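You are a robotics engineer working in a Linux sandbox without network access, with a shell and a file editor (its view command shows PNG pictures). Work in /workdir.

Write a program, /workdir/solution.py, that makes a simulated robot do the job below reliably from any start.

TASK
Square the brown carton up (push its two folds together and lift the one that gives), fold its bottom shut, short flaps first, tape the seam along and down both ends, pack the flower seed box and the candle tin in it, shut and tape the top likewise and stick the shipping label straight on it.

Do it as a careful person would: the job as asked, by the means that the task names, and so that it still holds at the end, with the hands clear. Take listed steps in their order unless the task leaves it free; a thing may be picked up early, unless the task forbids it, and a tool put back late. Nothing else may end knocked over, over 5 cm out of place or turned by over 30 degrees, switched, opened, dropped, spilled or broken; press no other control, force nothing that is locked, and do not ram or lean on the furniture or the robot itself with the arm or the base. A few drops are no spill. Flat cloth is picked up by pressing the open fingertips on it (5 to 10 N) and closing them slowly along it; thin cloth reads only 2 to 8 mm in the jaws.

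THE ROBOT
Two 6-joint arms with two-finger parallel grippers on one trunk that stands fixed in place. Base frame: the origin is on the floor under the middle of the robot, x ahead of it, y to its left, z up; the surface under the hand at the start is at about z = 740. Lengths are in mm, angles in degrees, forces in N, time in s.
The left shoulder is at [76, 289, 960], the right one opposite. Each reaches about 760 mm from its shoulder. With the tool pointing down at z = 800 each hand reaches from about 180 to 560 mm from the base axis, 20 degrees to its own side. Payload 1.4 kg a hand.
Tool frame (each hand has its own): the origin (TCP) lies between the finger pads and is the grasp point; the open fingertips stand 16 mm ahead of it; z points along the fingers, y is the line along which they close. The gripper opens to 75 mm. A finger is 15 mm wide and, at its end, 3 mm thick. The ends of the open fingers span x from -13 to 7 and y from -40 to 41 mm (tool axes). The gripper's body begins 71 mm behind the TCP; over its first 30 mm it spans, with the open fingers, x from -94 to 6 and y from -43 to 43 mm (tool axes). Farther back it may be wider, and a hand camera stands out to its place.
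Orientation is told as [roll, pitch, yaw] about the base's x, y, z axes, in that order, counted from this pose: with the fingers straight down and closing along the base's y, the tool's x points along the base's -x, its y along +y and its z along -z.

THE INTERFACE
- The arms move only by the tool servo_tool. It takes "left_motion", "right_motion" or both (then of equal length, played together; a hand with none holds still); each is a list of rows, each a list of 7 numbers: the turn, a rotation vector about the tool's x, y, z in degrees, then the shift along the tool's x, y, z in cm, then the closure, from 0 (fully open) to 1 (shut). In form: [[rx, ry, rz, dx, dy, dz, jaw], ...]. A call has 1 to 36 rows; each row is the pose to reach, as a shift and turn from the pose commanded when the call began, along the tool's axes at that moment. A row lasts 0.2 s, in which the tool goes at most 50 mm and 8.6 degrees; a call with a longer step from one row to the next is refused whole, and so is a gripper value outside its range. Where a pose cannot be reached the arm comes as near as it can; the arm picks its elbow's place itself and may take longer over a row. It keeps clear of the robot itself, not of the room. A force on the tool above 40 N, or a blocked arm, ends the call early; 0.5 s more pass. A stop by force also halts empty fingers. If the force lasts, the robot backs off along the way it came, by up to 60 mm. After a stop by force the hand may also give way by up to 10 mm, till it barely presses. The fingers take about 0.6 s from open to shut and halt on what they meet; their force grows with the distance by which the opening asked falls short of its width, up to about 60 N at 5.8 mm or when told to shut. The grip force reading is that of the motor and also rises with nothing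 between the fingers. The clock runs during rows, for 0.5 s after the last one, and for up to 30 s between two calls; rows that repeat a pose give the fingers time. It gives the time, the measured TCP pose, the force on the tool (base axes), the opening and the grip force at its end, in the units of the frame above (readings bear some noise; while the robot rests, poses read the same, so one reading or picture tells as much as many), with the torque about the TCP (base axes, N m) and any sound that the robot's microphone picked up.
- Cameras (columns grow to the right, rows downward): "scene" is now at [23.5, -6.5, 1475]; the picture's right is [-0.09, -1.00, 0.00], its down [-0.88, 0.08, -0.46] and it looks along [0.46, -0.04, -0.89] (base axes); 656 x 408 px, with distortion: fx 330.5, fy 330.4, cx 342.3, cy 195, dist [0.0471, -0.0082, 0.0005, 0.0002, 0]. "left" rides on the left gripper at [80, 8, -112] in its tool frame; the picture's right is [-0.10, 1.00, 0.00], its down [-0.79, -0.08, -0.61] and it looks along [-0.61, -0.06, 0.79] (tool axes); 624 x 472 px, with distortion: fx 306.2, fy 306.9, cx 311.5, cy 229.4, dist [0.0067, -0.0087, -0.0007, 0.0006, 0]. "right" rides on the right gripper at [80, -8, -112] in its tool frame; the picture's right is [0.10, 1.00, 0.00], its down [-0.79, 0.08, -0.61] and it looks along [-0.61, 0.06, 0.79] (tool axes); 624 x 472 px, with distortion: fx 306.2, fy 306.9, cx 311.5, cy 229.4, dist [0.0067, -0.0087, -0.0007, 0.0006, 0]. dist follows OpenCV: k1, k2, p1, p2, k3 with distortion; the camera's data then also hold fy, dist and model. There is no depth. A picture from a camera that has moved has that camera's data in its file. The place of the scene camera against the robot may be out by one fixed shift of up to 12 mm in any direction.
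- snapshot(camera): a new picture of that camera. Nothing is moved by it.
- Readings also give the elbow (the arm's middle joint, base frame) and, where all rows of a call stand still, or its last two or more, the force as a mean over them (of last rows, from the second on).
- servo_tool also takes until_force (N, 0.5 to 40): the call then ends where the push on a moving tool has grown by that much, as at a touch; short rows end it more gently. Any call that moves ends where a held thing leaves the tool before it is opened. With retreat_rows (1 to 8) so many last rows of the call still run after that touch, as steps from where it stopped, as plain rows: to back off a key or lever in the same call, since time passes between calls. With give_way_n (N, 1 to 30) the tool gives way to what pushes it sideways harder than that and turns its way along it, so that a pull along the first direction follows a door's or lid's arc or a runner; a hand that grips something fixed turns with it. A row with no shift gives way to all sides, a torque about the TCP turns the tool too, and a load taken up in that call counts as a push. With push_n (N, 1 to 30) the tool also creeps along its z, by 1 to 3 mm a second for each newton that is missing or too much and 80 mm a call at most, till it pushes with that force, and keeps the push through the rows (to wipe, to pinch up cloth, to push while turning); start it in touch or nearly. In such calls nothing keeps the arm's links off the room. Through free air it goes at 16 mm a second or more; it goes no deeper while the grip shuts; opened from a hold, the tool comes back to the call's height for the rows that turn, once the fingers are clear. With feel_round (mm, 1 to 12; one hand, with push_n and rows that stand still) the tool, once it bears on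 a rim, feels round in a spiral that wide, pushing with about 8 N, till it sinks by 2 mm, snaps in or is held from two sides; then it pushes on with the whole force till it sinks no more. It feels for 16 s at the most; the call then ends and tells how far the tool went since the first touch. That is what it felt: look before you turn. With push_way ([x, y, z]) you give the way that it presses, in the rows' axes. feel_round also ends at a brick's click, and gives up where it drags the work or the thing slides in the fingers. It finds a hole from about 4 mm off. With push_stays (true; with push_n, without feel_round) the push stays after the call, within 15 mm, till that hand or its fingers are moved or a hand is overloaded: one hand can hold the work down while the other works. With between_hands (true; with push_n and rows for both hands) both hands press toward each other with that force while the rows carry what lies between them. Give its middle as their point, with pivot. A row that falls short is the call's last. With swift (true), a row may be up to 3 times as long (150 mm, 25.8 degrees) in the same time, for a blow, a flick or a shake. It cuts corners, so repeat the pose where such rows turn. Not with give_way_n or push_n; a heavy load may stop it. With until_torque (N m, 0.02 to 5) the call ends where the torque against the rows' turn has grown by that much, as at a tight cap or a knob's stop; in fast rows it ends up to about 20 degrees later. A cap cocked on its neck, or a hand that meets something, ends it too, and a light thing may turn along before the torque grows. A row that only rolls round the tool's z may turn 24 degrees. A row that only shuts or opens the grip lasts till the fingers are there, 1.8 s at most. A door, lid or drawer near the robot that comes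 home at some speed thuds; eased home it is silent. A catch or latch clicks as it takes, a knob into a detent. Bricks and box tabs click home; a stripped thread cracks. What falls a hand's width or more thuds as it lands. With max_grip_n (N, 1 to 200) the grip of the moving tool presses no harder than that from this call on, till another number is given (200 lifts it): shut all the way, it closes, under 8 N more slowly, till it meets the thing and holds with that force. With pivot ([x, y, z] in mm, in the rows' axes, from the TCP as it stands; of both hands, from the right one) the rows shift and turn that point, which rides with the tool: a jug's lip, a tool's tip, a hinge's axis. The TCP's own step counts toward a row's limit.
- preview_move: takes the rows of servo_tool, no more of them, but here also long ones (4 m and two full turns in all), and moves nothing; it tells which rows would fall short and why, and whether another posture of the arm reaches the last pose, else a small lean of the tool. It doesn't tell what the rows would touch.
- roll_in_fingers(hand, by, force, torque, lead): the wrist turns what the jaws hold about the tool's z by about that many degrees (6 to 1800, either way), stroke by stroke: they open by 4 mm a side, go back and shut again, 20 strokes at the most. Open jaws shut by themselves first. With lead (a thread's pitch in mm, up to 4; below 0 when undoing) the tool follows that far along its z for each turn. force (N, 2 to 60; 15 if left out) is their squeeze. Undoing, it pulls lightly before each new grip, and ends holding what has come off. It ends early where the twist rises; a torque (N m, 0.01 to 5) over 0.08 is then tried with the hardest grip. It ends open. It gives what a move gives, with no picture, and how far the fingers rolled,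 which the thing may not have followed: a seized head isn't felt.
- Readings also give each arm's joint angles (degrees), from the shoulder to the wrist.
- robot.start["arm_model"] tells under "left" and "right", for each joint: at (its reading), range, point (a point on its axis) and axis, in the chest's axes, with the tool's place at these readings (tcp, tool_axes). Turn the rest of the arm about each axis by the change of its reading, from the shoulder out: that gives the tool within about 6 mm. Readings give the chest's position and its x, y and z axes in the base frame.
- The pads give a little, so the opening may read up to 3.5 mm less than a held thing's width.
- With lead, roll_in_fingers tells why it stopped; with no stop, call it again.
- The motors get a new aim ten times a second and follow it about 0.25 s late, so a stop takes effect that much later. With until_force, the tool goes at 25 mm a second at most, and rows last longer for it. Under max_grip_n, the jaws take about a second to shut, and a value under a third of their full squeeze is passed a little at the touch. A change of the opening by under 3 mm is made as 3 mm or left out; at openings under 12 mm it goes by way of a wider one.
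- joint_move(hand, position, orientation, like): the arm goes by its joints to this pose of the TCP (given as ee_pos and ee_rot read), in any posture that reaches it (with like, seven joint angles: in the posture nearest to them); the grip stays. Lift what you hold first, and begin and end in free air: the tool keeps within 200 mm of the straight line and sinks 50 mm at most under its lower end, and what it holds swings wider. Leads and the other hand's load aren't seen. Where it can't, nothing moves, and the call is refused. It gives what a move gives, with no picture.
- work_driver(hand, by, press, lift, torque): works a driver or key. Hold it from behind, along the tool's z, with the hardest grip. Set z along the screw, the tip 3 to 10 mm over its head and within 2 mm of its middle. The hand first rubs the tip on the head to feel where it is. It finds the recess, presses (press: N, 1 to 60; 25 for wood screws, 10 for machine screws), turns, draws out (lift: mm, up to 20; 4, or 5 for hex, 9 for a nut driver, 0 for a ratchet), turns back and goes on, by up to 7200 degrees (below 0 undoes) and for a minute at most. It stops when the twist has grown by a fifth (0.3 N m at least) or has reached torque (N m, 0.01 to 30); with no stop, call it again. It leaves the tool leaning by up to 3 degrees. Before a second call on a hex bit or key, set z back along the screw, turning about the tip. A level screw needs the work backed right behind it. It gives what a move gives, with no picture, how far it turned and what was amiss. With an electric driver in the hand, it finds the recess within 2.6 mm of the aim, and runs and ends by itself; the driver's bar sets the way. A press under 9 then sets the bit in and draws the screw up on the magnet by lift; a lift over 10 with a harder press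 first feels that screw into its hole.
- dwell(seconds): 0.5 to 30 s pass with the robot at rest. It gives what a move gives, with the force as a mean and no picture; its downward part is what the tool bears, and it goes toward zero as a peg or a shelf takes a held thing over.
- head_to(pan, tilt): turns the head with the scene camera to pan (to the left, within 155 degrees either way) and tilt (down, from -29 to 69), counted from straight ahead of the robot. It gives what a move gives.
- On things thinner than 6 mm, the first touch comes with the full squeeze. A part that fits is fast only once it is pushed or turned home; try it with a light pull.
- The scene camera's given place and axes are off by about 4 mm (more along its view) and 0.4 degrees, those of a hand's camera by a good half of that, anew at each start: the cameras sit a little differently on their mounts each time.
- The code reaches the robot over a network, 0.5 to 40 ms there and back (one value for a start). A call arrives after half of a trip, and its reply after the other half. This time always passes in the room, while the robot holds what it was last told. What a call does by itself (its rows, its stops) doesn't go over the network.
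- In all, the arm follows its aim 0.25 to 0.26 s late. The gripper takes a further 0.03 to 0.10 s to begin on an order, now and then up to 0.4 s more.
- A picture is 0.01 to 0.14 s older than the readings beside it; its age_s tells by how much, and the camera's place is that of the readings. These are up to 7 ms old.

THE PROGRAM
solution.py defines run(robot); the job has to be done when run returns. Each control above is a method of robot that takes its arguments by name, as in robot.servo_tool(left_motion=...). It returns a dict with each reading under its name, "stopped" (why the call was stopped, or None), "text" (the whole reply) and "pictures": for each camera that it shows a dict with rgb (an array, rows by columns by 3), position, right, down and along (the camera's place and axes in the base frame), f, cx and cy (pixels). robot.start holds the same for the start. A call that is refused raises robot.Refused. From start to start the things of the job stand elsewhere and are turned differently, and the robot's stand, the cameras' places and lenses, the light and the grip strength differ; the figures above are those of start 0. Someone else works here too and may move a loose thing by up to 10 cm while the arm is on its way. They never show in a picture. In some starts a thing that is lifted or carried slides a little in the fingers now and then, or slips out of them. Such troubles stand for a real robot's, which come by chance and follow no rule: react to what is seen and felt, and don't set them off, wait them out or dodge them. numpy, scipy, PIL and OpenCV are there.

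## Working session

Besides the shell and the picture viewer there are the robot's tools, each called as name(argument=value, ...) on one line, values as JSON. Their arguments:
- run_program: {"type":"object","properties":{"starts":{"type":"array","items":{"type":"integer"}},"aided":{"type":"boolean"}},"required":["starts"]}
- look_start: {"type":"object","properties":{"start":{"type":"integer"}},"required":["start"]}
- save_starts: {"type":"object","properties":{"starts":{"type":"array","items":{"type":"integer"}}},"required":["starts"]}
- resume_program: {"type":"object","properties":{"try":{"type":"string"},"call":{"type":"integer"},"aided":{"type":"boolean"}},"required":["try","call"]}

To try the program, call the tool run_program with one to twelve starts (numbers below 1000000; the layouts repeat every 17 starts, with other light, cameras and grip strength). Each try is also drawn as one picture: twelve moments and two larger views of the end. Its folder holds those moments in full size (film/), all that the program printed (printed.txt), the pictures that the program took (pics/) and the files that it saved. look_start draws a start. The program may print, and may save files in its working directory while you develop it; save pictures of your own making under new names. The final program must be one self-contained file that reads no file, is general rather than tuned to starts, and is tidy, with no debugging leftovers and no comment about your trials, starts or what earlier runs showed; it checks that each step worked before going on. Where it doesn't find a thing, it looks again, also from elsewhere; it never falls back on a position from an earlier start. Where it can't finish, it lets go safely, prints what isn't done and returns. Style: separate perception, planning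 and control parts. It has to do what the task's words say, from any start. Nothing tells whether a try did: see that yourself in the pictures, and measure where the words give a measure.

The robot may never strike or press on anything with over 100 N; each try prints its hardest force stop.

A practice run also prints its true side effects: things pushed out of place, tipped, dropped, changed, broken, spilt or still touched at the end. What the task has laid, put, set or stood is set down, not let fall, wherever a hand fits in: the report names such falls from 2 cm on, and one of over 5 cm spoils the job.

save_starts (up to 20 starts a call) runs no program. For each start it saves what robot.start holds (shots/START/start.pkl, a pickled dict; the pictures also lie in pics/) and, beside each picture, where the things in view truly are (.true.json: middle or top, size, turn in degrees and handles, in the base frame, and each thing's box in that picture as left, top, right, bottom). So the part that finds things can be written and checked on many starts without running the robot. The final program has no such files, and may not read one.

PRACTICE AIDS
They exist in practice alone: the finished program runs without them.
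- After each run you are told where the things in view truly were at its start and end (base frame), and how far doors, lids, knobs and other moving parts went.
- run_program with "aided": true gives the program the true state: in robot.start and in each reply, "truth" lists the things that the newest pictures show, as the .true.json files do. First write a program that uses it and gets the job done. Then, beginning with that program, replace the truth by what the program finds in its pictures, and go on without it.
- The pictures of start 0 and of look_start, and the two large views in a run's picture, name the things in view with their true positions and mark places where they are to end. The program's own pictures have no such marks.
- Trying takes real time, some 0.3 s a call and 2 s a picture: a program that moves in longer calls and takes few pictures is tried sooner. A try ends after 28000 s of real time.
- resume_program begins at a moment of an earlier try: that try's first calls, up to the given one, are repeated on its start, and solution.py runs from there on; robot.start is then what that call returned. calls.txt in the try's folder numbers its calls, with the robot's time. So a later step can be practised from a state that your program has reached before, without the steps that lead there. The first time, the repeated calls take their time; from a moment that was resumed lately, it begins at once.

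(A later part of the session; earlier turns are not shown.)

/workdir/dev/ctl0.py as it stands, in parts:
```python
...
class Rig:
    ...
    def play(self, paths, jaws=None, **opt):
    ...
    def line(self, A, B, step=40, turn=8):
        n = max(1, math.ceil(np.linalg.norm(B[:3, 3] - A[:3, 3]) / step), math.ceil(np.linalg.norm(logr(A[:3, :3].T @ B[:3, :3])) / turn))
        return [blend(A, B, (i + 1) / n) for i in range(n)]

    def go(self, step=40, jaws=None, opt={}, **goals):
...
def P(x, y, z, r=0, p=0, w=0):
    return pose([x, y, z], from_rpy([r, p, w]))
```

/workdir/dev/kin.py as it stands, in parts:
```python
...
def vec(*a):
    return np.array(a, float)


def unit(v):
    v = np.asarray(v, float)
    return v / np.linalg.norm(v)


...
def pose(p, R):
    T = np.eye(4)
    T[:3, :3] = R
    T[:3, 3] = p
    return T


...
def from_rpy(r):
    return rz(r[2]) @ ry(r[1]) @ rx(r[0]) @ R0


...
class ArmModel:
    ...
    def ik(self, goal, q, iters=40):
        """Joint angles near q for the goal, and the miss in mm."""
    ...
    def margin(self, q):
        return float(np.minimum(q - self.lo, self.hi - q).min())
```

View /workdir/runs/003_start0/film.png

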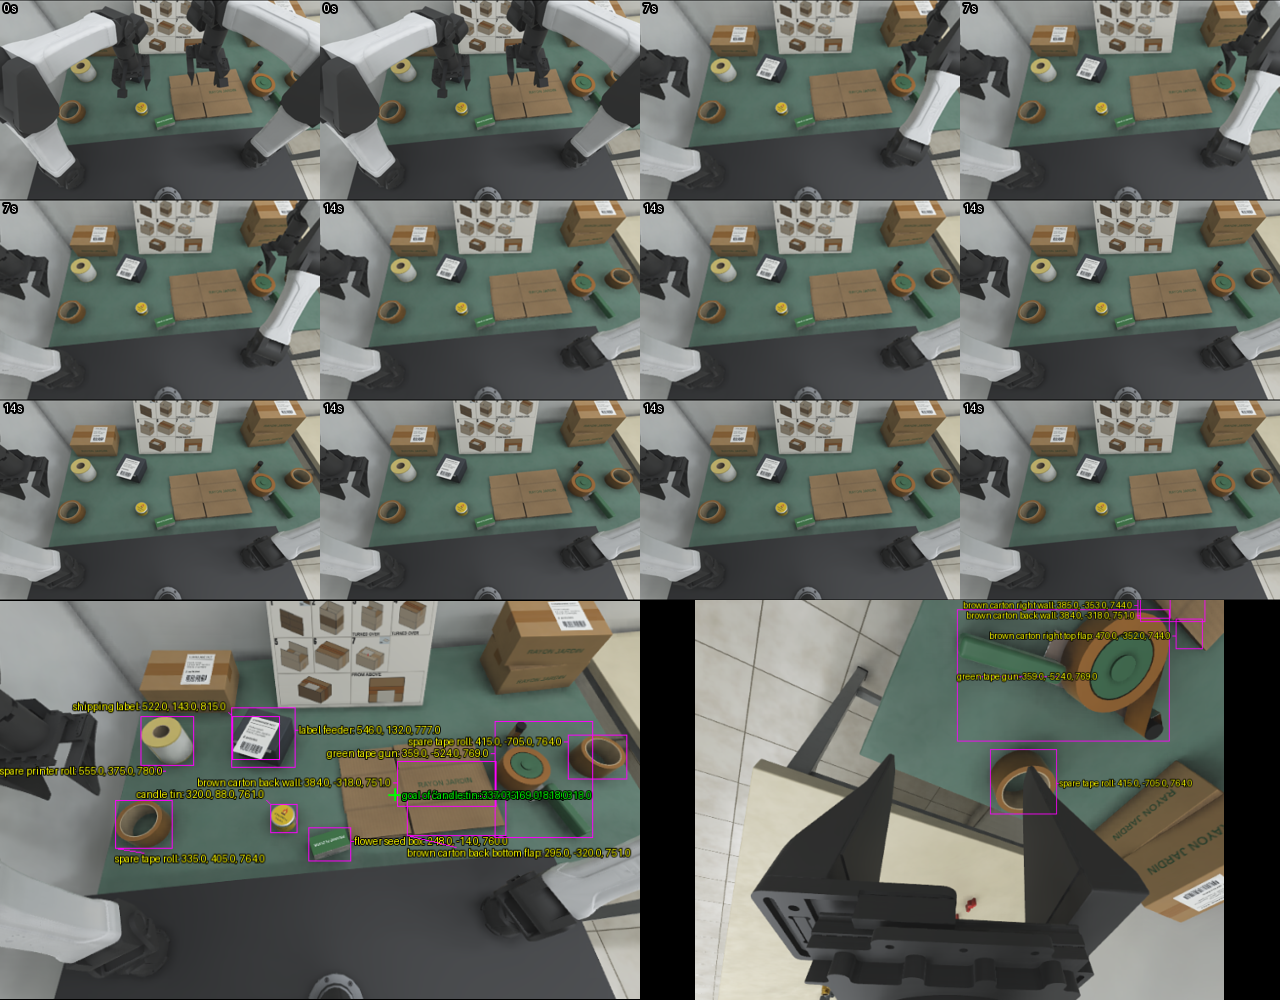

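```bash
cd /workdir; cat > dev/show.py <<'E'
#!/usr/bin/env python3
"""show.py out cols scale files... ; hand pictures are turned upright; file:x0,y0,x1,y1 crops"""
import sys, cv2, numpy as np, os
out, cols, sc = sys.argv[1], int(sys.argv[2]), float(sys.argv[3])
ims = []
for f in sys.argv[4:]:
    crop = None
    if ':' in f:
        f, c = f.split(':'); crop = list(map(int, c.split(',')))
    im = cv2.imread(f)
    if ('_left' in f or '_right' in f) and not os.environ.get('RAW'): im = im[::-1, ::-1].copy()
    if crop: im = im[crop[1]:crop[3], crop[0]:crop[2]]
    im = cv2.resize(im, None, fx=sc, fy=sc, interpolation=cv2.INTER_CUBIC if sc > 1 else cv2.INTER_AREA)
    cv2.putText(im, os.path.basename(f)[:-4], (3, 14), 0, 0.5, (0, 255, 255), 1)
    ims.append(im)
h = max(i.shape[0] for i in ims); w = max(i.shape[1] for i in ims)
ims = [cv2.copyMakeBorder(i, 0, h - i.shape[0], 0, w - i.shape[1], 0) for i in ims]
while len(ims) % cols: ims.append(np.zeros_like(ims[0]))
cv2.imwrite(out, np.vstack([np.hstack(ims[i:i + cols]) for i in range(0, len(ims), cols)]))
E
chmod +x dev/show.py; p=runs/003_start0/pics; dev/show.py tmp/a.png 2 1 $p/002_right.png $p/005_right.png $p/003_left.png $p/006_left.png;  dev/show.py tmp/b.png 2 1 $p/009_right.png $p/011_right.png $p/013_right.png $p/016_scene.png
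```

```text
(no output)
```

View /workdir/tmp/a.png

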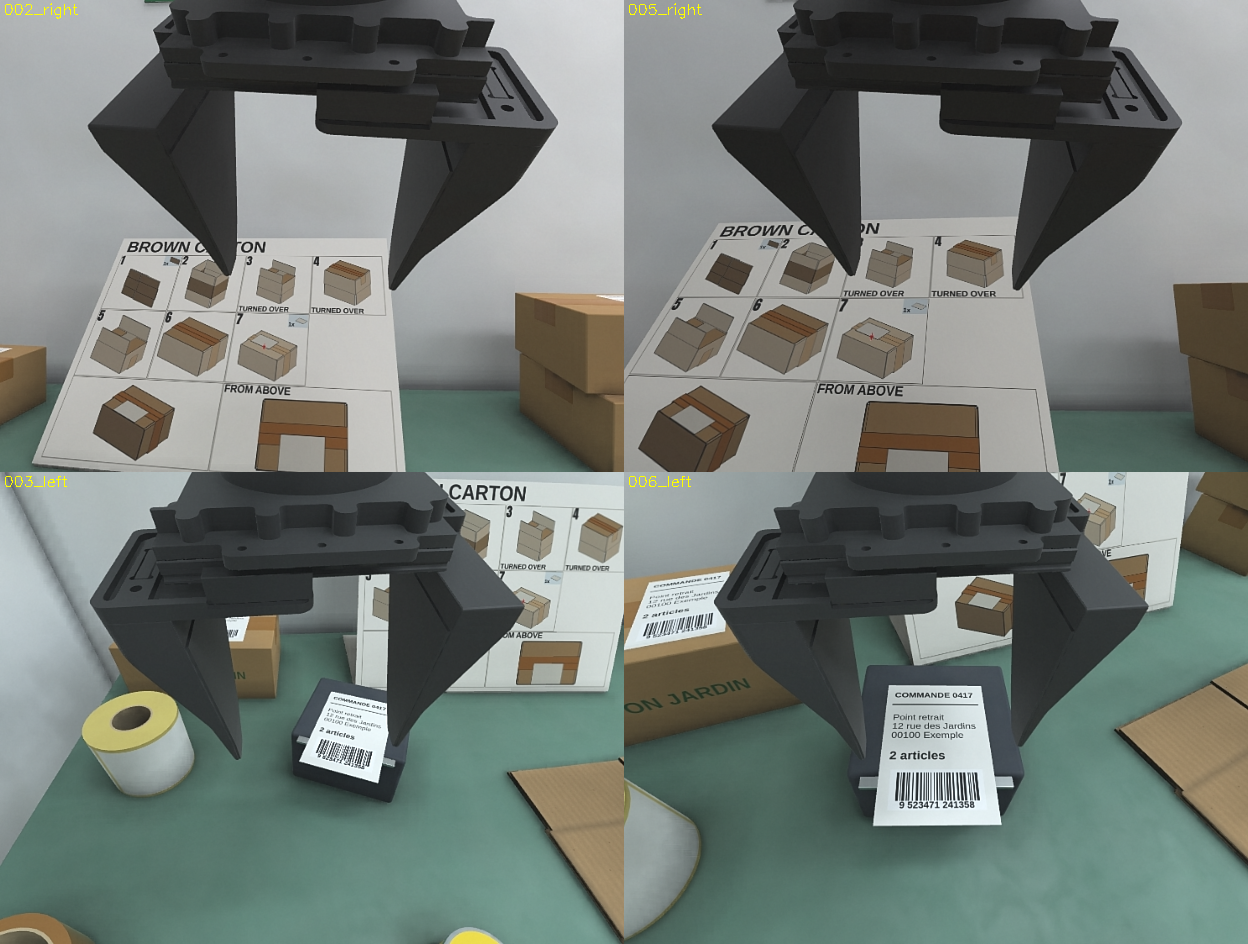

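View /workdir/tmp/b.png

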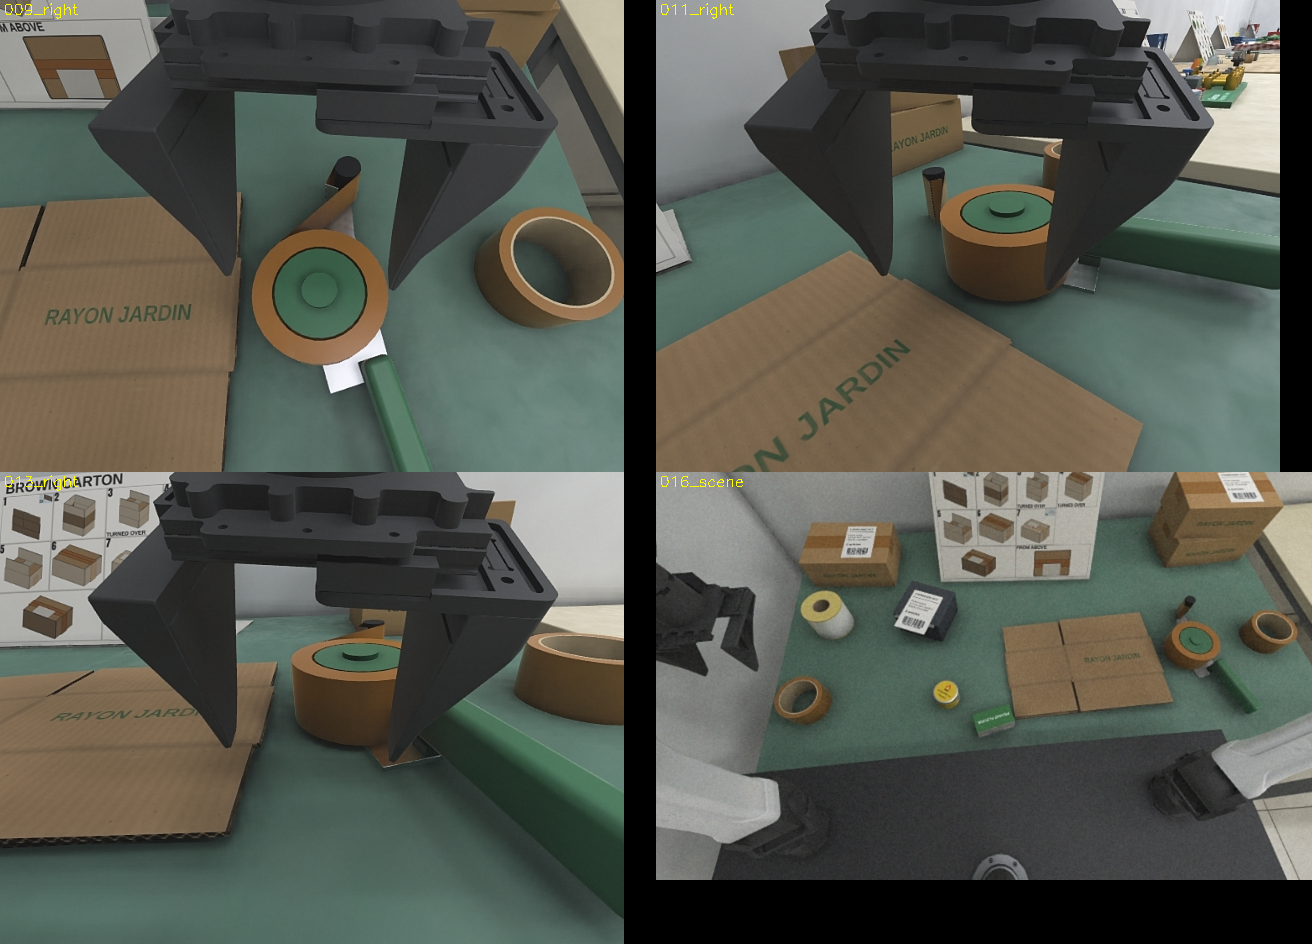

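```bash
cd /workdir; cat > dev/exp1.py <<'E'
def run(robot):
    g = Rig(robot)
    g.go(right=P(560, -230, 950, 0, -25, 0), left=P(300, 400, 1000, 0, 0, 0))
    robot.snapshot(camera='right')
    g.go(right=P(600, -200, 860, 0, -45, 0))
    robot.snapshot(camera='right')
    g.go(right=[P(500,-300,950,0,-20,0),P(510, -510, 850, 0, 0, 0)])
    r=robot.snapshot(camera='right')
    g.go(right=[P(490,-420,880,0,0,-45),P(490, -440, 790, 0, -10, -90)])
    robot.snapshot(camera='right')
    g.go(right=[P(520,-440,810,0,0,-120)])
    robot.snapshot(camera='right')
    g.go(right=[P(490,-440,900,0,0,-60),P(480,-550,900,0,0,0),P(480,-550,860,0,0,70),P(480, -530, 815, 0, 0, 70)])
    robot.snapshot(camera='right')
    g.go(right=[P(480,-530,900,0,0,70), P(400,-530,900,0,0,0),P(360,-560,830,0,0,50)])
    robot.snapshot(camera='right')
    g.go(right=[P(360,-530,950,0,0,0)], left=[P(450,200,950,0,0,-30),P(480,230,830,0,-20,-80)])
    robot.snapshot(camera='left')
    g.go(left=[P(450,190,800,0,-40,-30)])
    robot.snapshot(camera='left')
E
cat dev/kin.py dev/model.py dev/ctl0.py dev/exp1.py > solution.py
```

```text
(no output)
```

run_program(starts=[0])

```text
start 0: the program ran to its end; ended at 26 s after 18 calls; force stops 0; side effects: none; picture: runs/004_start0/film.png
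truly, at the start (base frame, mm): brown carton middle [381.0, -168.0, 742.0], turned -89.0 degrees; flower seed box middle [248.0, -14.0, 760.0], turned 103.0 degrees; brown carton inside top [337.0, -169.0, 818.0], turned -89.0 degrees; candle tin middle [320.0, 88.0, 761.0], turned -126.0 degrees; shipping label middle [522.0, 143.0, 815.0], turned -114.0 degrees; brown carton left bottom flap middle [296.0, -135.0, 748.0], turned to 0.0 degrees (shut 90.0, open 0.0); brown carton front bottom flap middle [292.0, -170.0, 742.0], turned to 0.0 degrees (shut 90.0, open 0.0); brown carton left wall middle [381.0, -133.0, 748.0], turned to 2.0 degrees (shut 90.0, open 0.0); label feeder middle [546.0, 132.0, 777.0], turned -114.0 degrees; brown carton back bottom flap middle [295.0, -320.0, 751.0], turned to 0.0 degrees (shut 90.0, open 0.0); brown carton left top flap middle [466.0, -132.0, 748.0], turned to 0.0 degrees (shut 90.0, open 0.0); brown carton back wall middle [384.0, -318.0, 751.0], turned to 178.0 degrees (shut 90.0, open 0.0); brown carton front top flap middle [470.0, -167.0, 742.0], turned to 0.0 degrees (shut 90.0, open 0.0); brown carton back top flap middle [473.0, -317.0, 751.0], turned to 0.0 degrees (shut 90.0, open 0.0); spare tape roll middle [335.0, 405.0, 764.0], turned -90.0 degrees; spare printer roll middle [555.0, 375.0, 780.0], turned -90.0 degrees
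truly, at the end (base frame, mm): brown carton middle [381.0, -168.0, 742.0], turned -89.0 degrees; flower seed box middle [248.0, -14.0, 760.0], turned 103.0 degrees; brown carton inside top [337.0, -169.0, 818.0], turned -89.0 degrees; candle tin middle [320.0, 88.0, 761.0], turned -126.0 degrees; shipping label middle [522.0, 143.0, 815.0], turned -114.0 degrees; label feeder middle [546.0, 132.0, 777.0], turned -114.0 degrees; green tape gun middle [359.0, -524.0, 769.0], turned 16.0 degrees; spare printer roll middle [555.0, 375.0, 780.0], turned -90.0 degrees; spare tape roll middle [335.0, 405.0, 764.0], turned -90.0 degrees; brown carton right wall middle [385.0, -353.0, 744.0], turned to 2.0 degrees (shut 90.0, open 0.0); brown carton right bottom flap middle [300.0, -355.0, 744.0], turned to -0.0 degrees (shut 90.0, open 0.0); brown carton back wall middle [384.0, -318.0, 751.0], turned to 178.0 degrees (shut 90.0, open 0.0); brown carton back bottom flap middle [295.0, -320.0, 751.0], turned to 0.0 degrees (shut 90.0, open 0.0); brown carton right top flap middle [470.0, -352.0, 744.0], turned to -0.0 degrees (shut 90.0, open 0.0); spare tape roll middle [415.0, -705.0, 764.0], turned -90.0 degrees; brown carton back top flap middle [473.0, -317.0, 751.0], turned to 0.0 degrees (shut 90.0, open 0.0)
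truly, parts that move: brown carton left bottom flap turns from 90 (shut) to 0 (open) degrees: 0 at the start, 0 to 0 on the way, 0 at the end; brown carton front bottom flap turns from 90 (shut) to 0 (open) degrees: 0 at the start, 0 to 0 on the way, 0 at the end; brown carton left wall turns from 90 (shut) to 0 (open) degrees: 2 at the start, 2 to 2 on the way, 2 at the end; brown carton back bottom flap turns from 90 (shut) to 0 (open) degrees: 0 at the start, 0 to 0 on the way, 0 at the end; brown carton left top flap turns from 90 (shut) to 0 (open) degrees: 0 at the start, 0 to 0 on the way, 0 at the end; brown carton back wall turns from 90 (shut) to 0 (open) degrees: 178 at the start, 178 to 178 on the way, 178 at the end; brown carton front top flap turns from 90 (shut) to 0 (open) degrees: 0 at the start, 0 to 0 on the way, 0 at the end; brown carton back top flap turns from 90 (shut) to 0 (open) degrees: 0 at the start, 0 to 0 on the way, 0 at the end
t=2.2 right [ 559.4 -226.2  953.8] err [-0.6  3.8  3.8] [ 0.4 -0.2 -0.2] F [-4.2, -0.6, 0.0] w 75.0 q [ 8.8 40.7 56.2 58.1 93.6  8.3]
t=2.2 left [301.6 401.5 997.7] err [ 1.6  1.5 -2.3] [0.3 0.1 0.2] F [-2.1, -1.5, -1.0] w 75.0 q [-19.4   6.8  93.4  79.8  90.3 -19.2]
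t=3.3 right [ 603.1 -198.7  867.1] err [3.1 1.3 7.1] [ 0.2 -0.6  0.1] F [2.2, 0.6, 0.4] w 75.0 q [12.5 38.  89.4  7.7 98.7  8.9]
t=6.1 right [ 516.2 -489.   859.8] err [ 6.2 21.   9.8] [-0.4 -4.8 -0.4] F [-1.0, 0.7, 0.1] w 75.0 q [-21.1  70.9  20.   84.5  88.7 -20.6]
t=9.2 right [ 487.6 -408.8  796.7] err [-2.4 31.2  6.7] [ 0.3 -2.3  0.4] F [1.1, 0.1, 0.6] w 75.0 q [-16.4  44.3  84.7  46.   98.6  73. ]
t=10.5 right [ 518.9 -411.7  824.8] err [-1.1 28.3 14.8] [-0.4 -2.9  0.7] F [-2.3, 1.1, 0.6] w 75.0 q [-19.1  46.2  75.7  55.2  89.4 100.2]
t=16.5 right [ 481.1 -502.6  824.5] err [ 1.1 27.4  9.5] [-0.  -3.   0.1] F [-0.5, 0.8, 0.3] w 75.0 q [-20.7  46.8  74.3  56.1  89.  -90.7]
t=20.9 right [ 358.2 -533.3  830.5] err [-1.8 26.7  0.5] [ 0.4 -1.7 -0.2] F [1.2, 0.1, -0.7] w 75.0 q [-32.   30.3 100.9  47.5  88.8 -81.8]
t=24.2 right [ 353.4 -502.8  947. ] err [-6.6 27.2 -3. ] [ 0.3 -2.2  0.4] F [0.1, -0.8, 0.4] w 75.0 q [-31.6  25.7  80.1  72.5  88.6 -32. ]
t=24.2 left [483.4 230.7 837.4] err [3.4 0.7 7.4] [ 0.3 -0.8  0.1] F [-0.8, 0.6, 0.3] w 75.0 q [  7.5  36.5  88.1  48.3  71.4 -71.4]
t=26.2 left [448.9 189.8 796.5] err [-1.1 -0.2 -3.5] [-0.   0.6 -0.3] F [0.4, -0.4, -0.2] w 75.0 q [ 12.6  23.5 129.6 -11.2  78.7 -13.6]
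```

```bash
cd /workdir; p=runs/004_start0/pics; ls $p/*.png; f=($(ls $p/*.png | tail -n +4)); dev/show.py tmp/a.png 3 0.8 ${f[@]}
```

```text
runs/004_start0/pics/000_left.png
runs/004_start0/pics/000_right.png
runs/004_start0/pics/000_scene.png
runs/004_start0/pics/002_right.png
runs/004_start0/pics/004_right.png
runs/004_start0/pics/007_right.png
runs/004_start0/pics/009_right.png
runs/004_start0/pics/011_right.png
runs/004_start0/pics/014_right.png
runs/004_start0/pics/016_right.png
runs/004_start0/pics/019_left.png
runs/004_start0/pics/021_left.png
```

View /workdir/tmp/a.png

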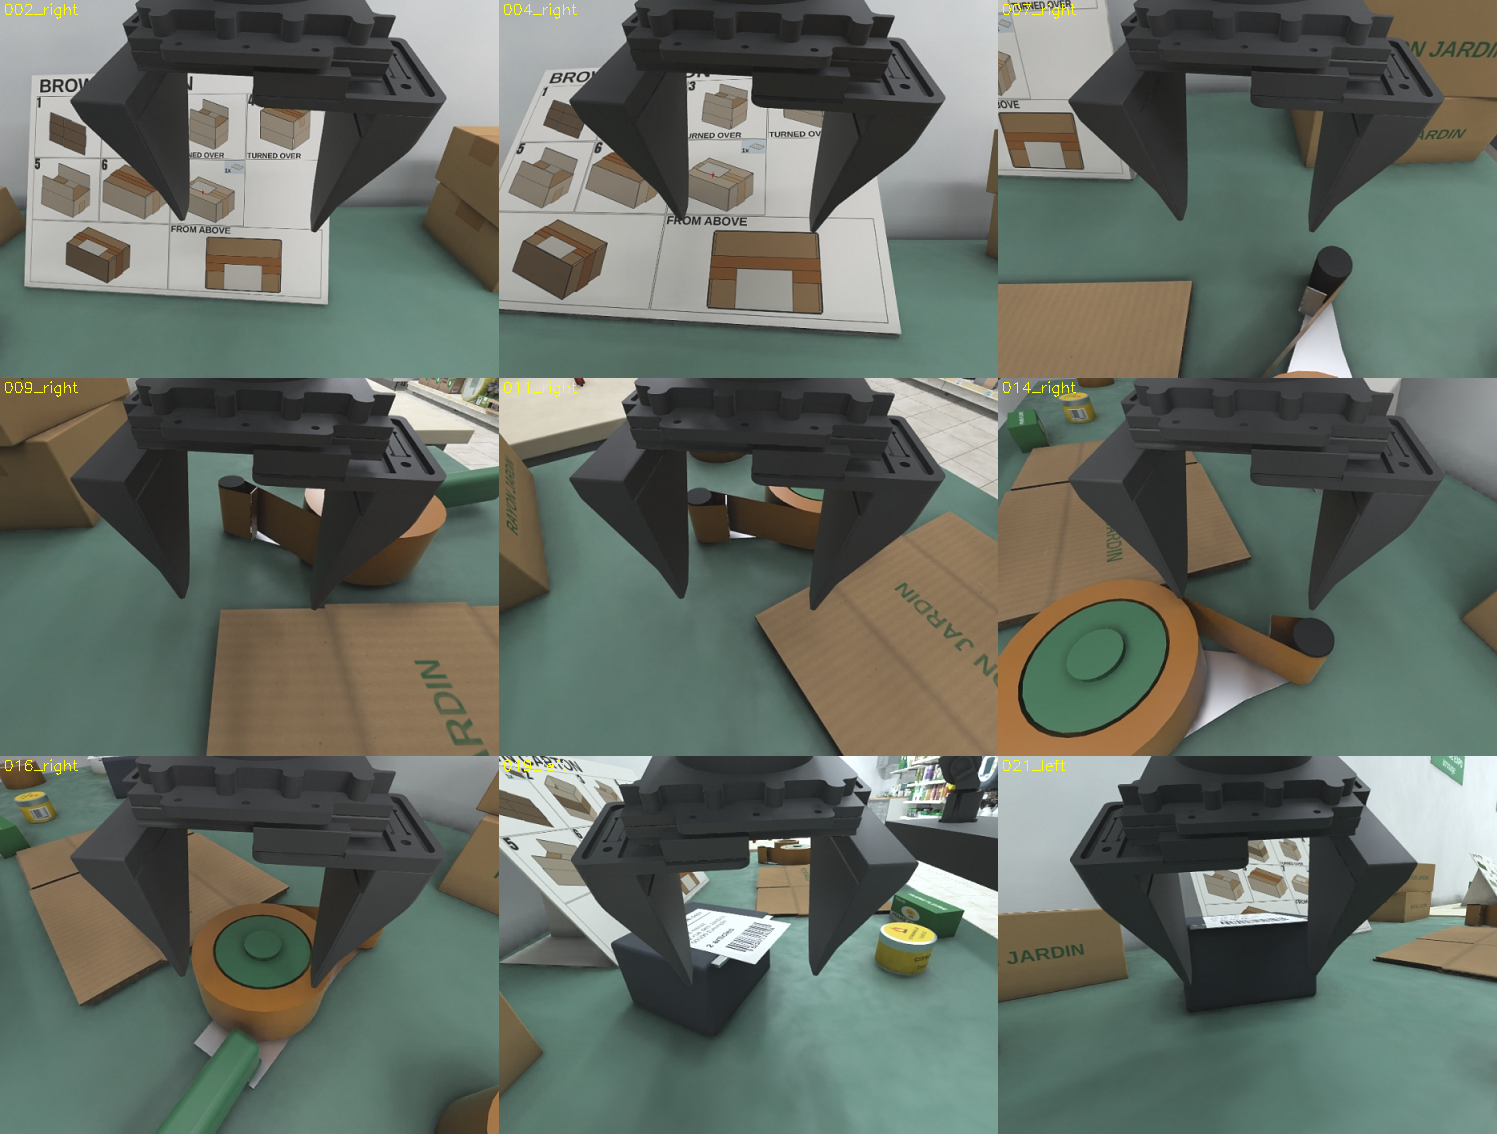

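```bash
cd /workdir; p=runs/004_start0/pics; dev/show.py tmp/a.png 3 2.5 $p/007_right.png:320,290,520,470 $p/009_right.png:240,90,440,270 $p/011_right.png:200,100,400,280 $p/014_right.png:240,260,440,440 $p/004_right.png:200,160,400,340  $p/004_right.png:230,260,430,440
```

```text
(no output)
```

View /workdir/tmp/a.png

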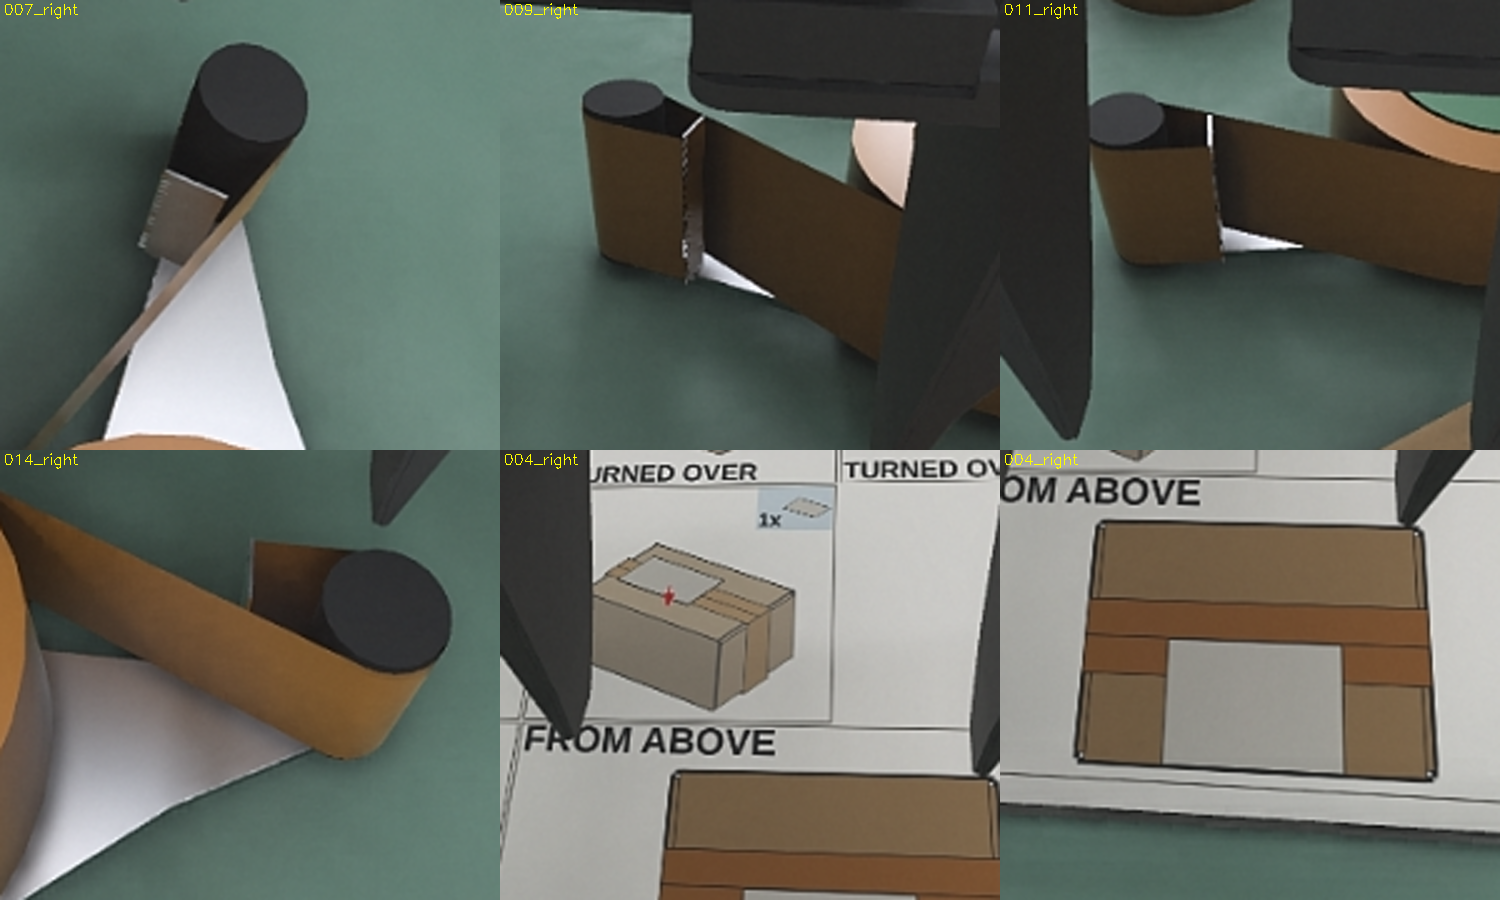

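```bash
cd /workdir
cat > dev/exp2.py <<'E'
import pickle
def run(robot):
    g = Rig(robot)
    rng = np.random.default_rng(1)
    log = []
    th = {t['name']: t for t in robot.start['truth']}
    c = np.array(th['brown carton inside']['top']) + [44, -60, -75]
    for h, park in (('right', dict(left=P(300, 400, 1000))), ('left', dict(right=P(300, -480, 980)))):
        g.go(**park)
        n = 0
        while n < 14:
            R = from_rpy([rng.uniform(-35, 35), rng.uniform(-40, 15), rng.uniform(-70, 70)])
            look = R @ unit([-0.35, 0, 0.93])
            cam = c + rng.uniform(-50, 50, 3) * [1, 1, 0] + [0, 100 if h == 'left' else 0, 0] - look * rng.uniform(230, 380)
            T = pose(cam - R @ vec(80, 0, -112), R)
            if T[2, 3] < 850 or T[0, 3] > 540: continue
            q = g.q(h); ok = True
            for B in g.line(g.cmd[h], T):
                q, e = g.model[h].ik(B, q)
                if e > 0.5 or g.model[h].margin(q) < 3 or q[2] < 20: ok = False; break
            if not ok: continue
            q0 = g.q(h)
            g.play({h: g.line(g.cmd[h], T)})
            a = dict(g.last)
            if n % 3 == 0: g.last = robot.dwell(seconds=1.0)
            r = robot.snapshot(camera=h)
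            log.append(dict(h=h, cmd=T, qcmd=q, q0=q0, first=a, last=g.last, pic=r['pictures'][h]))
            n += 1
    g.go(left=P(300, 400, 1000))
    r = robot.snapshot(camera='scene')
    pickle.dump((log, r), open('log.pkl', 'wb'))
E
cat dev/kin.py dev/model.py dev/ctl0.py dev/exp2.py > solution.py
```

```text
(no output)
```

run_program(starts=[0,17,34], aided=true)

```text
start 0: the program ran to its end; ended at 85 s after 70 calls; force stops 0; side effects: none; picture: runs/005_start0/film.png
truly, at the start (base frame, mm): brown carton middle [381.0, -168.0, 742.0], turned -89.0 degrees; flower seed box middle [248.0, -14.0, 760.0], turned 103.0 degrees; brown carton inside top [337.0, -169.0, 818.0], turned -89.0 degrees; candle tin middle [320.0, 88.0, 761.0], turned -126.0 degrees; shipping label middle [522.0, 143.0, 815.0], turned -114.0 degrees; brown carton left bottom flap middle [296.0, -135.0, 748.0], turned to 0.0 degrees (shut 90.0, open 0.0); brown carton front bottom flap middle [292.0, -170.0, 742.0], turned to 0.0 degrees (shut 90.0, open 0.0); brown carton left wall middle [381.0, -133.0, 748.0], turned to 2.0 degrees (shut 90.0, open 0.0); label feeder middle [546.0, 132.0, 777.0], turned -114.0 degrees; brown carton back bottom flap middle [295.0, -320.0, 751.0], turned to 0.0 degrees (shut 90.0, open 0.0); brown carton left top flap middle [466.0, -132.0, 748.0], turned to 0.0 degrees (shut 90.0, open 0.0); brown carton back wall middle [384.0, -318.0, 751.0], turned to 178.0 degrees (shut 90.0, open 0.0); brown carton front top flap middle [470.0, -167.0, 742.0], turned to 0.0 degrees (shut 90.0, open 0.0); brown carton back top flap middle [473.0, -317.0, 751.0], turned to 0.0 degrees (shut 90.0, open 0.0); spare tape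 roll middle [335.0, 405.0, 764.0], turned -90.0 degrees; spare printer roll middle [555.0, 375.0, 780.0], turned -90.0 degrees
truly, at the end (base frame, mm): flower seed box middle [248.0, -14.0, 760.0], turned 103.0 degrees; brown carton inside top [337.0, -169.0, 818.0], turned -89.0 degrees; candle tin middle [320.0, 88.0, 761.0], turned -126.0 degrees; shipping label middle [522.0, 143.0, 815.0], turned -114.0 degrees; green tape gun middle [359.0, -524.0, 769.0], turned 16.0 degrees; spare tape roll middle [335.0, 405.0, 764.0], turned -90.0 degrees; brown carton right bottom flap middle [300.0, -355.0, 744.0], turned to -0.0 degrees (shut 90.0, open 0.0); brown carton back bottom flap middle [295.0, -320.0, 751.0], turned to 0.0 degrees (shut 90.0, open 0.0); brown carton right wall middle [385.0, -353.0, 744.0], turned to 2.0 degrees (shut 90.0, open 0.0); brown carton back wall middle [384.0, -318.0, 751.0], turned to 178.0 degrees (shut 90.0, open 0.0); brown carton back top flap middle [473.0, -317.0, 751.0], turned to 0.0 degrees (shut 90.0, open 0.0); spare printer roll middle [555.0, 375.0, 780.0], turned -90.0 degrees; spare tape roll middle [415.0, -705.0, 764.0], turned -90.0 degrees; brown carton front bottom flap middle [292.0, -170.0, 742.0], turned to 0.0 degrees (shut 90.0, open 0.0); brown carton left bottom flap middle [296.0, -135.0, 748.0], turned to 0.0 degrees (shut 90.0, open 0.0); brown carton left wall middle [381.0, -133.0, 748.0], turned to 2.0 degrees (shut 90.0, open 0.0)
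truly, parts that move: brown carton left bottom flap turns from 90 (shut) to 0 (open) degrees: 0 at the start, 0 to 0 on the way, 0 at the end; brown carton front bottom flap turns from 90 (shut) to 0 (open) degrees: 0 at the start, 0 to 0 on the way, 0 at the end; brown carton left wall turns from 90 (shut) to 0 (open) degrees: 2 at the start, 2 to 2 on the way, 2 at the end; brown carton back bottom flap turns from 90 (shut) to 0 (open) degrees: 0 at the start, 0 to 0 on the way, 0 at the end; brown carton left top flap turns from 90 (shut) to 0 (open) degrees: 0 at the start, 0 to 0 on the way, 0 at the end; brown carton back wall turns from 90 (shut) to 0 (open) degrees: 178 at the start, 178 to 178 on the way, 178 at the end; brown carton front top flap turns from 90 (shut) to 0 (open) degrees: 0 at the start, 0 to 0 on the way, 0 at the end; brown carton back top flap turns from 90 (shut) to 0 (open) degrees: 0 at the start, 0 to 0 on the way, 0 at the end
t=2.2 left [301.6 401.5 997.8] err [ 1.6  1.5 -2.2] [ 0.4 -0.2  0.2] F [-1.7, -1.3, -0.8] w 75.0 q [-19.4   6.6  93.6  79.6  90.3 -19.2]
t=42.8 right [ 301.2 -475.5  980. ] err [1.2 4.5 0. ] [-0.1 -0.5 -0.3] F [-0.3, -0.4, 0.0] w 75.0 q [-31.7  13.2  89.7  76.5  89.8 -31.4]
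t=84.7 left [ 300.1  397.5 1000.2] err [ 0.1 -2.5  0.2] [-0.3 -0.5  0.2] F [0.0, 0.4, -0.8] w 75.0 q [-19.2   5.9  93.7  80.1  89.5 -19. ]

start 17: the program ran to its end; ended at 84 s after 70 calls; force stops 0; side effects: none; picture: runs/005_start17/film.png
truly, at the start (base frame, mm): brown carton middle [381.0, -168.0, 742.0], turned -89.0 degrees; flower seed box middle [248.0, -14.0, 760.0], turned 103.0 degrees; brown carton inside top [337.0, -169.0, 818.0], turned -89.0 degrees; candle tin middle [320.0, 88.0, 761.0], turned -126.0 degrees; shipping label middle [522.0, 143.0, 815.0], turned -114.0 degrees; brown carton left bottom flap middle [296.0, -135.0, 748.0], turned to 0.0 degrees (shut 90.0, open 0.0); brown carton front bottom flap middle [292.0, -170.0, 742.0], turned to 0.0 degrees (shut 90.0, open 0.0); brown carton left wall middle [381.0, -133.0, 748.0], turned to 2.0 degrees (shut 90.0, open 0.0); brown carton left top flap middle [466.0, -132.0, 748.0], turned to 0.0 degrees (shut 90.0, open 0.0); brown carton back bottom flap middle [295.0, -320.0, 751.0], turned to 0.0 degrees (shut 90.0, open 0.0); brown carton front top flap middle [470.0, -167.0, 742.0], turned to 0.0 degrees (shut 90.0, open 0.0); brown carton back wall middle [384.0, -318.0, 751.0], turned to 178.0 degrees (shut 90.0, open 0.0); brown carton back top flap middle [473.0, -317.0, 751.0], turned to 0.0 degrees (shut 90.0, open 0.0); label feeder middle [546.0, 132.0, 777.0], turned -114.0 degrees; spare tape roll middle [335.0, 405.0, 764.0], turned -90.0 degrees; green tape gun middle [359.0, -524.0, 769.0], turned 16.0 degrees
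truly, at the end (base frame, mm): flower seed box middle [248.0, -14.0, 760.0], turned 103.0 degrees; brown carton inside top [337.0, -169.0, 818.0], turned -89.0 degrees; candle tin middle [320.0, 88.0, 761.0], turned -126.0 degrees; shipping label middle [522.0, 143.0, 815.0], turned -114.0 degrees; green tape gun middle [359.0, -524.0, 769.0], turned 16.0 degrees; spare tape roll middle [335.0, 405.0, 764.0], turned -90.0 degrees; brown carton right bottom flap middle [300.0, -355.0, 744.0], turned to -0.0 degrees (shut 90.0, open 0.0); brown carton back bottom flap middle [295.0, -320.0, 751.0], turned to 0.0 degrees (shut 90.0, open 0.0); brown carton right wall middle [385.0, -353.0, 744.0], turned to 2.0 degrees (shut 90.0, open 0.0); brown carton back wall middle [384.0, -318.0, 751.0], turned to 178.0 degrees (shut 90.0, open 0.0); brown carton right top flap middle [470.0, -352.0, 744.0], turned to -0.0 degrees (shut 90.0, open 0.0); brown carton back top flap middle [473.0, -317.0, 751.0], turned to 0.0 degrees (shut 90.0, open 0.0); spare printer roll middle [555.0, 375.0, 780.0], turned -90.0 degrees; spare tape roll middle [415.0, -705.0, 764.0], turned -90.0 degrees; brown carton front bottom flap middle [292.0, -170.0, 742.0], turned to 0.0 degrees (shut 90.0, open 0.0); brown carton left bottom flap middle [296.0, -135.0, 748.0], turned to 0.0 degrees (shut 90.0, open 0.0)
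truly, parts that move: brown carton left bottom flap turns from 90 (shut) to 0 (open) degrees: 0 at the start, 0 to 0 on the way, 0 at the end; brown carton front bottom flap turns from 90 (shut) to 0 (open) degrees: 0 at the start, 0 to 0 on the way, 0 at the end; brown carton left wall turns from 90 (shut) to 0 (open) degrees: 2 at the start, 2 to 2 on the way, 2 at the end; brown carton left top flap turns from 90 (shut) to 0 (open) degrees: 0 at the start, 0 to 0 on the way, 0 at the end; brown carton back bottom flap turns from 90 (shut) to 0 (open) degrees: 0 at the start, 0 to 0 on the way, 0 at the end; brown carton front top flap turns from 90 (shut) to 0 (open) degrees: 0 at the start, 0 to 0 on the way, 0 at the end; brown carton back wall turns from 90 (shut) to 0 (open) degrees: 178 at the start, 178 to 178 on the way, 178 at the end; brown carton back top flap turns from 90 (shut) to 0 (open) degrees: 0 at the start, 0 to 0 on the way, 0 at the end
t=2.4 left [ 296.1  401.6 1001.8] err [-3.9  1.6  1.8] [0.2 0.3 0.1] F [0.0, -0.1, -0.2] w 75.1 q [-19.8   6.   93.4  80.9  90.3 -19.6]
t=42.9 right [ 301.3 -477.   981.7] err [1.3 3.  1.7] [-0.1 -0.6 -0.2] F [-1.5, 1.0, -1.4] w 75.1 q [-32.   13.5  89.   77.   89.7 -31.8]
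t=83.8 left [ 305.4  397.  1005.8] err [ 5.4 -3.   5.8] [ 0.3 -0.4 -0.5] F [-2.1, -1.2, -1.1] w 75.1 q [-18.4   7.   91.3  81.3  90.1 -18.9]

start 34: the program ran to its end; ended at 84 s after 70 calls; force stops 0; side effects: none; picture: runs/005_start34/film.png
truly, at the start (base frame, mm): brown carton middle [381.0, -168.0, 742.0], turned -89.0 degrees; flower seed box middle [248.0, -14.0, 760.0], turned 103.0 degrees; brown carton inside top [337.0, -169.0, 818.0], turned -89.0 degrees; candle tin middle [320.0, 88.0, 761.0], turned -126.0 degrees; shipping label middle [522.0, 143.0, 815.0], turned -114.0 degrees; brown carton back bottom flap middle [295.0, -320.0, 751.0], turned to 0.0 degrees (shut 90.0, open 0.0); brown carton front bottom flap middle [292.0, -170.0, 742.0], turned to 0.0 degrees (shut 90.0, open 0.0); brown carton left bottom flap middle [296.0, -135.0, 748.0], turned to 0.0 degrees (shut 90.0, open 0.0); brown carton back wall middle [384.0, -318.0, 751.0], turned to 178.0 degrees (shut 90.0, open 0.0); brown carton left wall middle [381.0, -133.0, 748.0], turned to 2.0 degrees (shut 90.0, open 0.0); label feeder middle [546.0, 132.0, 777.0], turned -114.0 degrees; brown carton back top flap middle [473.0, -317.0, 751.0], turned to 0.0 degrees (shut 90.0, open 0.0); brown carton front top flap middle [470.0, -167.0, 742.0], turned to 0.0 degrees (shut 90.0, open 0.0); brown carton left top flap middle [466.0, -132.0, 748.0], turned to 0.0 degrees (shut 90.0, open 0.0); spare tape roll middle [335.0, 405.0, 764.0], turned -90.0 degrees; green tape gun middle [359.0, -524.0, 769.0], turned 16.0 degrees
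truly, at the end (base frame, mm): flower seed box middle [248.0, -14.0, 760.0], turned 103.0 degrees; brown carton inside top [337.0, -169.0, 818.0], turned -89.0 degrees; candle tin middle [320.0, 88.0, 761.0], turned -126.0 degrees; shipping label middle [522.0, 143.0, 815.0], turned -114.0 degrees; green tape gun middle [359.0, -524.0, 769.0], turned 16.0 degrees; spare tape roll middle [335.0, 405.0, 764.0], turned -90.0 degrees; brown carton right bottom flap middle [300.0, -355.0, 744.0], turned to -0.0 degrees (shut 90.0, open 0.0); brown carton back bottom flap middle [295.0, -320.0, 751.0], turned to 0.0 degrees (shut 90.0, open 0.0); brown carton right wall middle [385.0, -353.0, 744.0], turned to 2.0 degrees (shut 90.0, open 0.0); brown carton back wall middle [384.0, -318.0, 751.0], turned to 178.0 degrees (shut 90.0, open 0.0); brown carton back top flap middle [473.0, -317.0, 751.0], turned to 0.0 degrees (shut 90.0, open 0.0); spare printer roll middle [555.0, 375.0, 780.0], turned -90.0 degrees; spare tape roll middle [415.0, -705.0, 764.0], turned -90.0 degrees; brown carton front bottom flap middle [292.0, -170.0, 742.0], turned to 0.0 degrees (shut 90.0, open 0.0); brown carton left bottom flap middle [296.0, -135.0, 748.0], turned to 0.0 degrees (shut 90.0, open 0.0); brown carton left wall middle [381.0, -133.0, 748.0], turned to 2.0 degrees (shut 90.0, open 0.0)
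truly, parts that move: brown carton back bottom flap turns from 90 (shut) to 0 (open) degrees: 0 at the start, 0 to 0 on the way, 0 at the end; brown carton front bottom flap turns from 90 (shut) to 0 (open) degrees: 0 at the start, 0 to 0 on the way, 0 at the end; brown carton left bottom flap turns from 90 (shut) to 0 (open) degrees: 0 at the start, 0 to 0 on the way, 0 at the end; brown carton back wall turns from 90 (shut) to 0 (open) degrees: 178 at the start, 178 to 178 on the way, 178 at the end; brown carton left wall turns from 90 (shut) to 0 (open) degrees: 2 at the start, 2 to 2 on the way, 2 at the end; brown carton back top flap turns from 90 (shut) to 0 (open) degrees: 0 at the start, 0 to 0 on the way, 0 at the end; brown carton front top flap turns from 90 (shut) to 0 (open) degrees: 0 at the start, 0 to 0 on the way, 0 at the end; brown carton left top flap turns from 90 (shut) to 0 (open) degrees: 0 at the start, 0 to 0 on the way, 0 at the end
t=2.2 left [296.9 399.1 999.2] err [-3.1 -0.9 -0.8] [ 0.8 -0.1  0.4] F [-1.5, -0.4, -0.7] w 75.0 q [-19.1   5.4  94.5  79.8  90.7 -18.7]
t=42.9 right [ 299.1 -477.5  981.1] err [-0.9  2.5  1.1] [-0.  -0.5 -0.3] F [-1.6, 1.1, -1.6] w 75.0 q [-32.3  13.2  89.5  76.9  89.8 -31.9]
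t=84.0 left [298.9 398.4 997.6] err [-1.1 -1.6 -2.4] [-0.2 -0.3  0.2] F [-1.9, -1.2, -0.4] w 75.0 q [-19.4   5.9  94.3  79.6  89.7 -19.2]
```

```bash
ls /workdir/runs
```

```text
002_start1
003_start0
004_start0
005_start0
005_start17
005_start34
```

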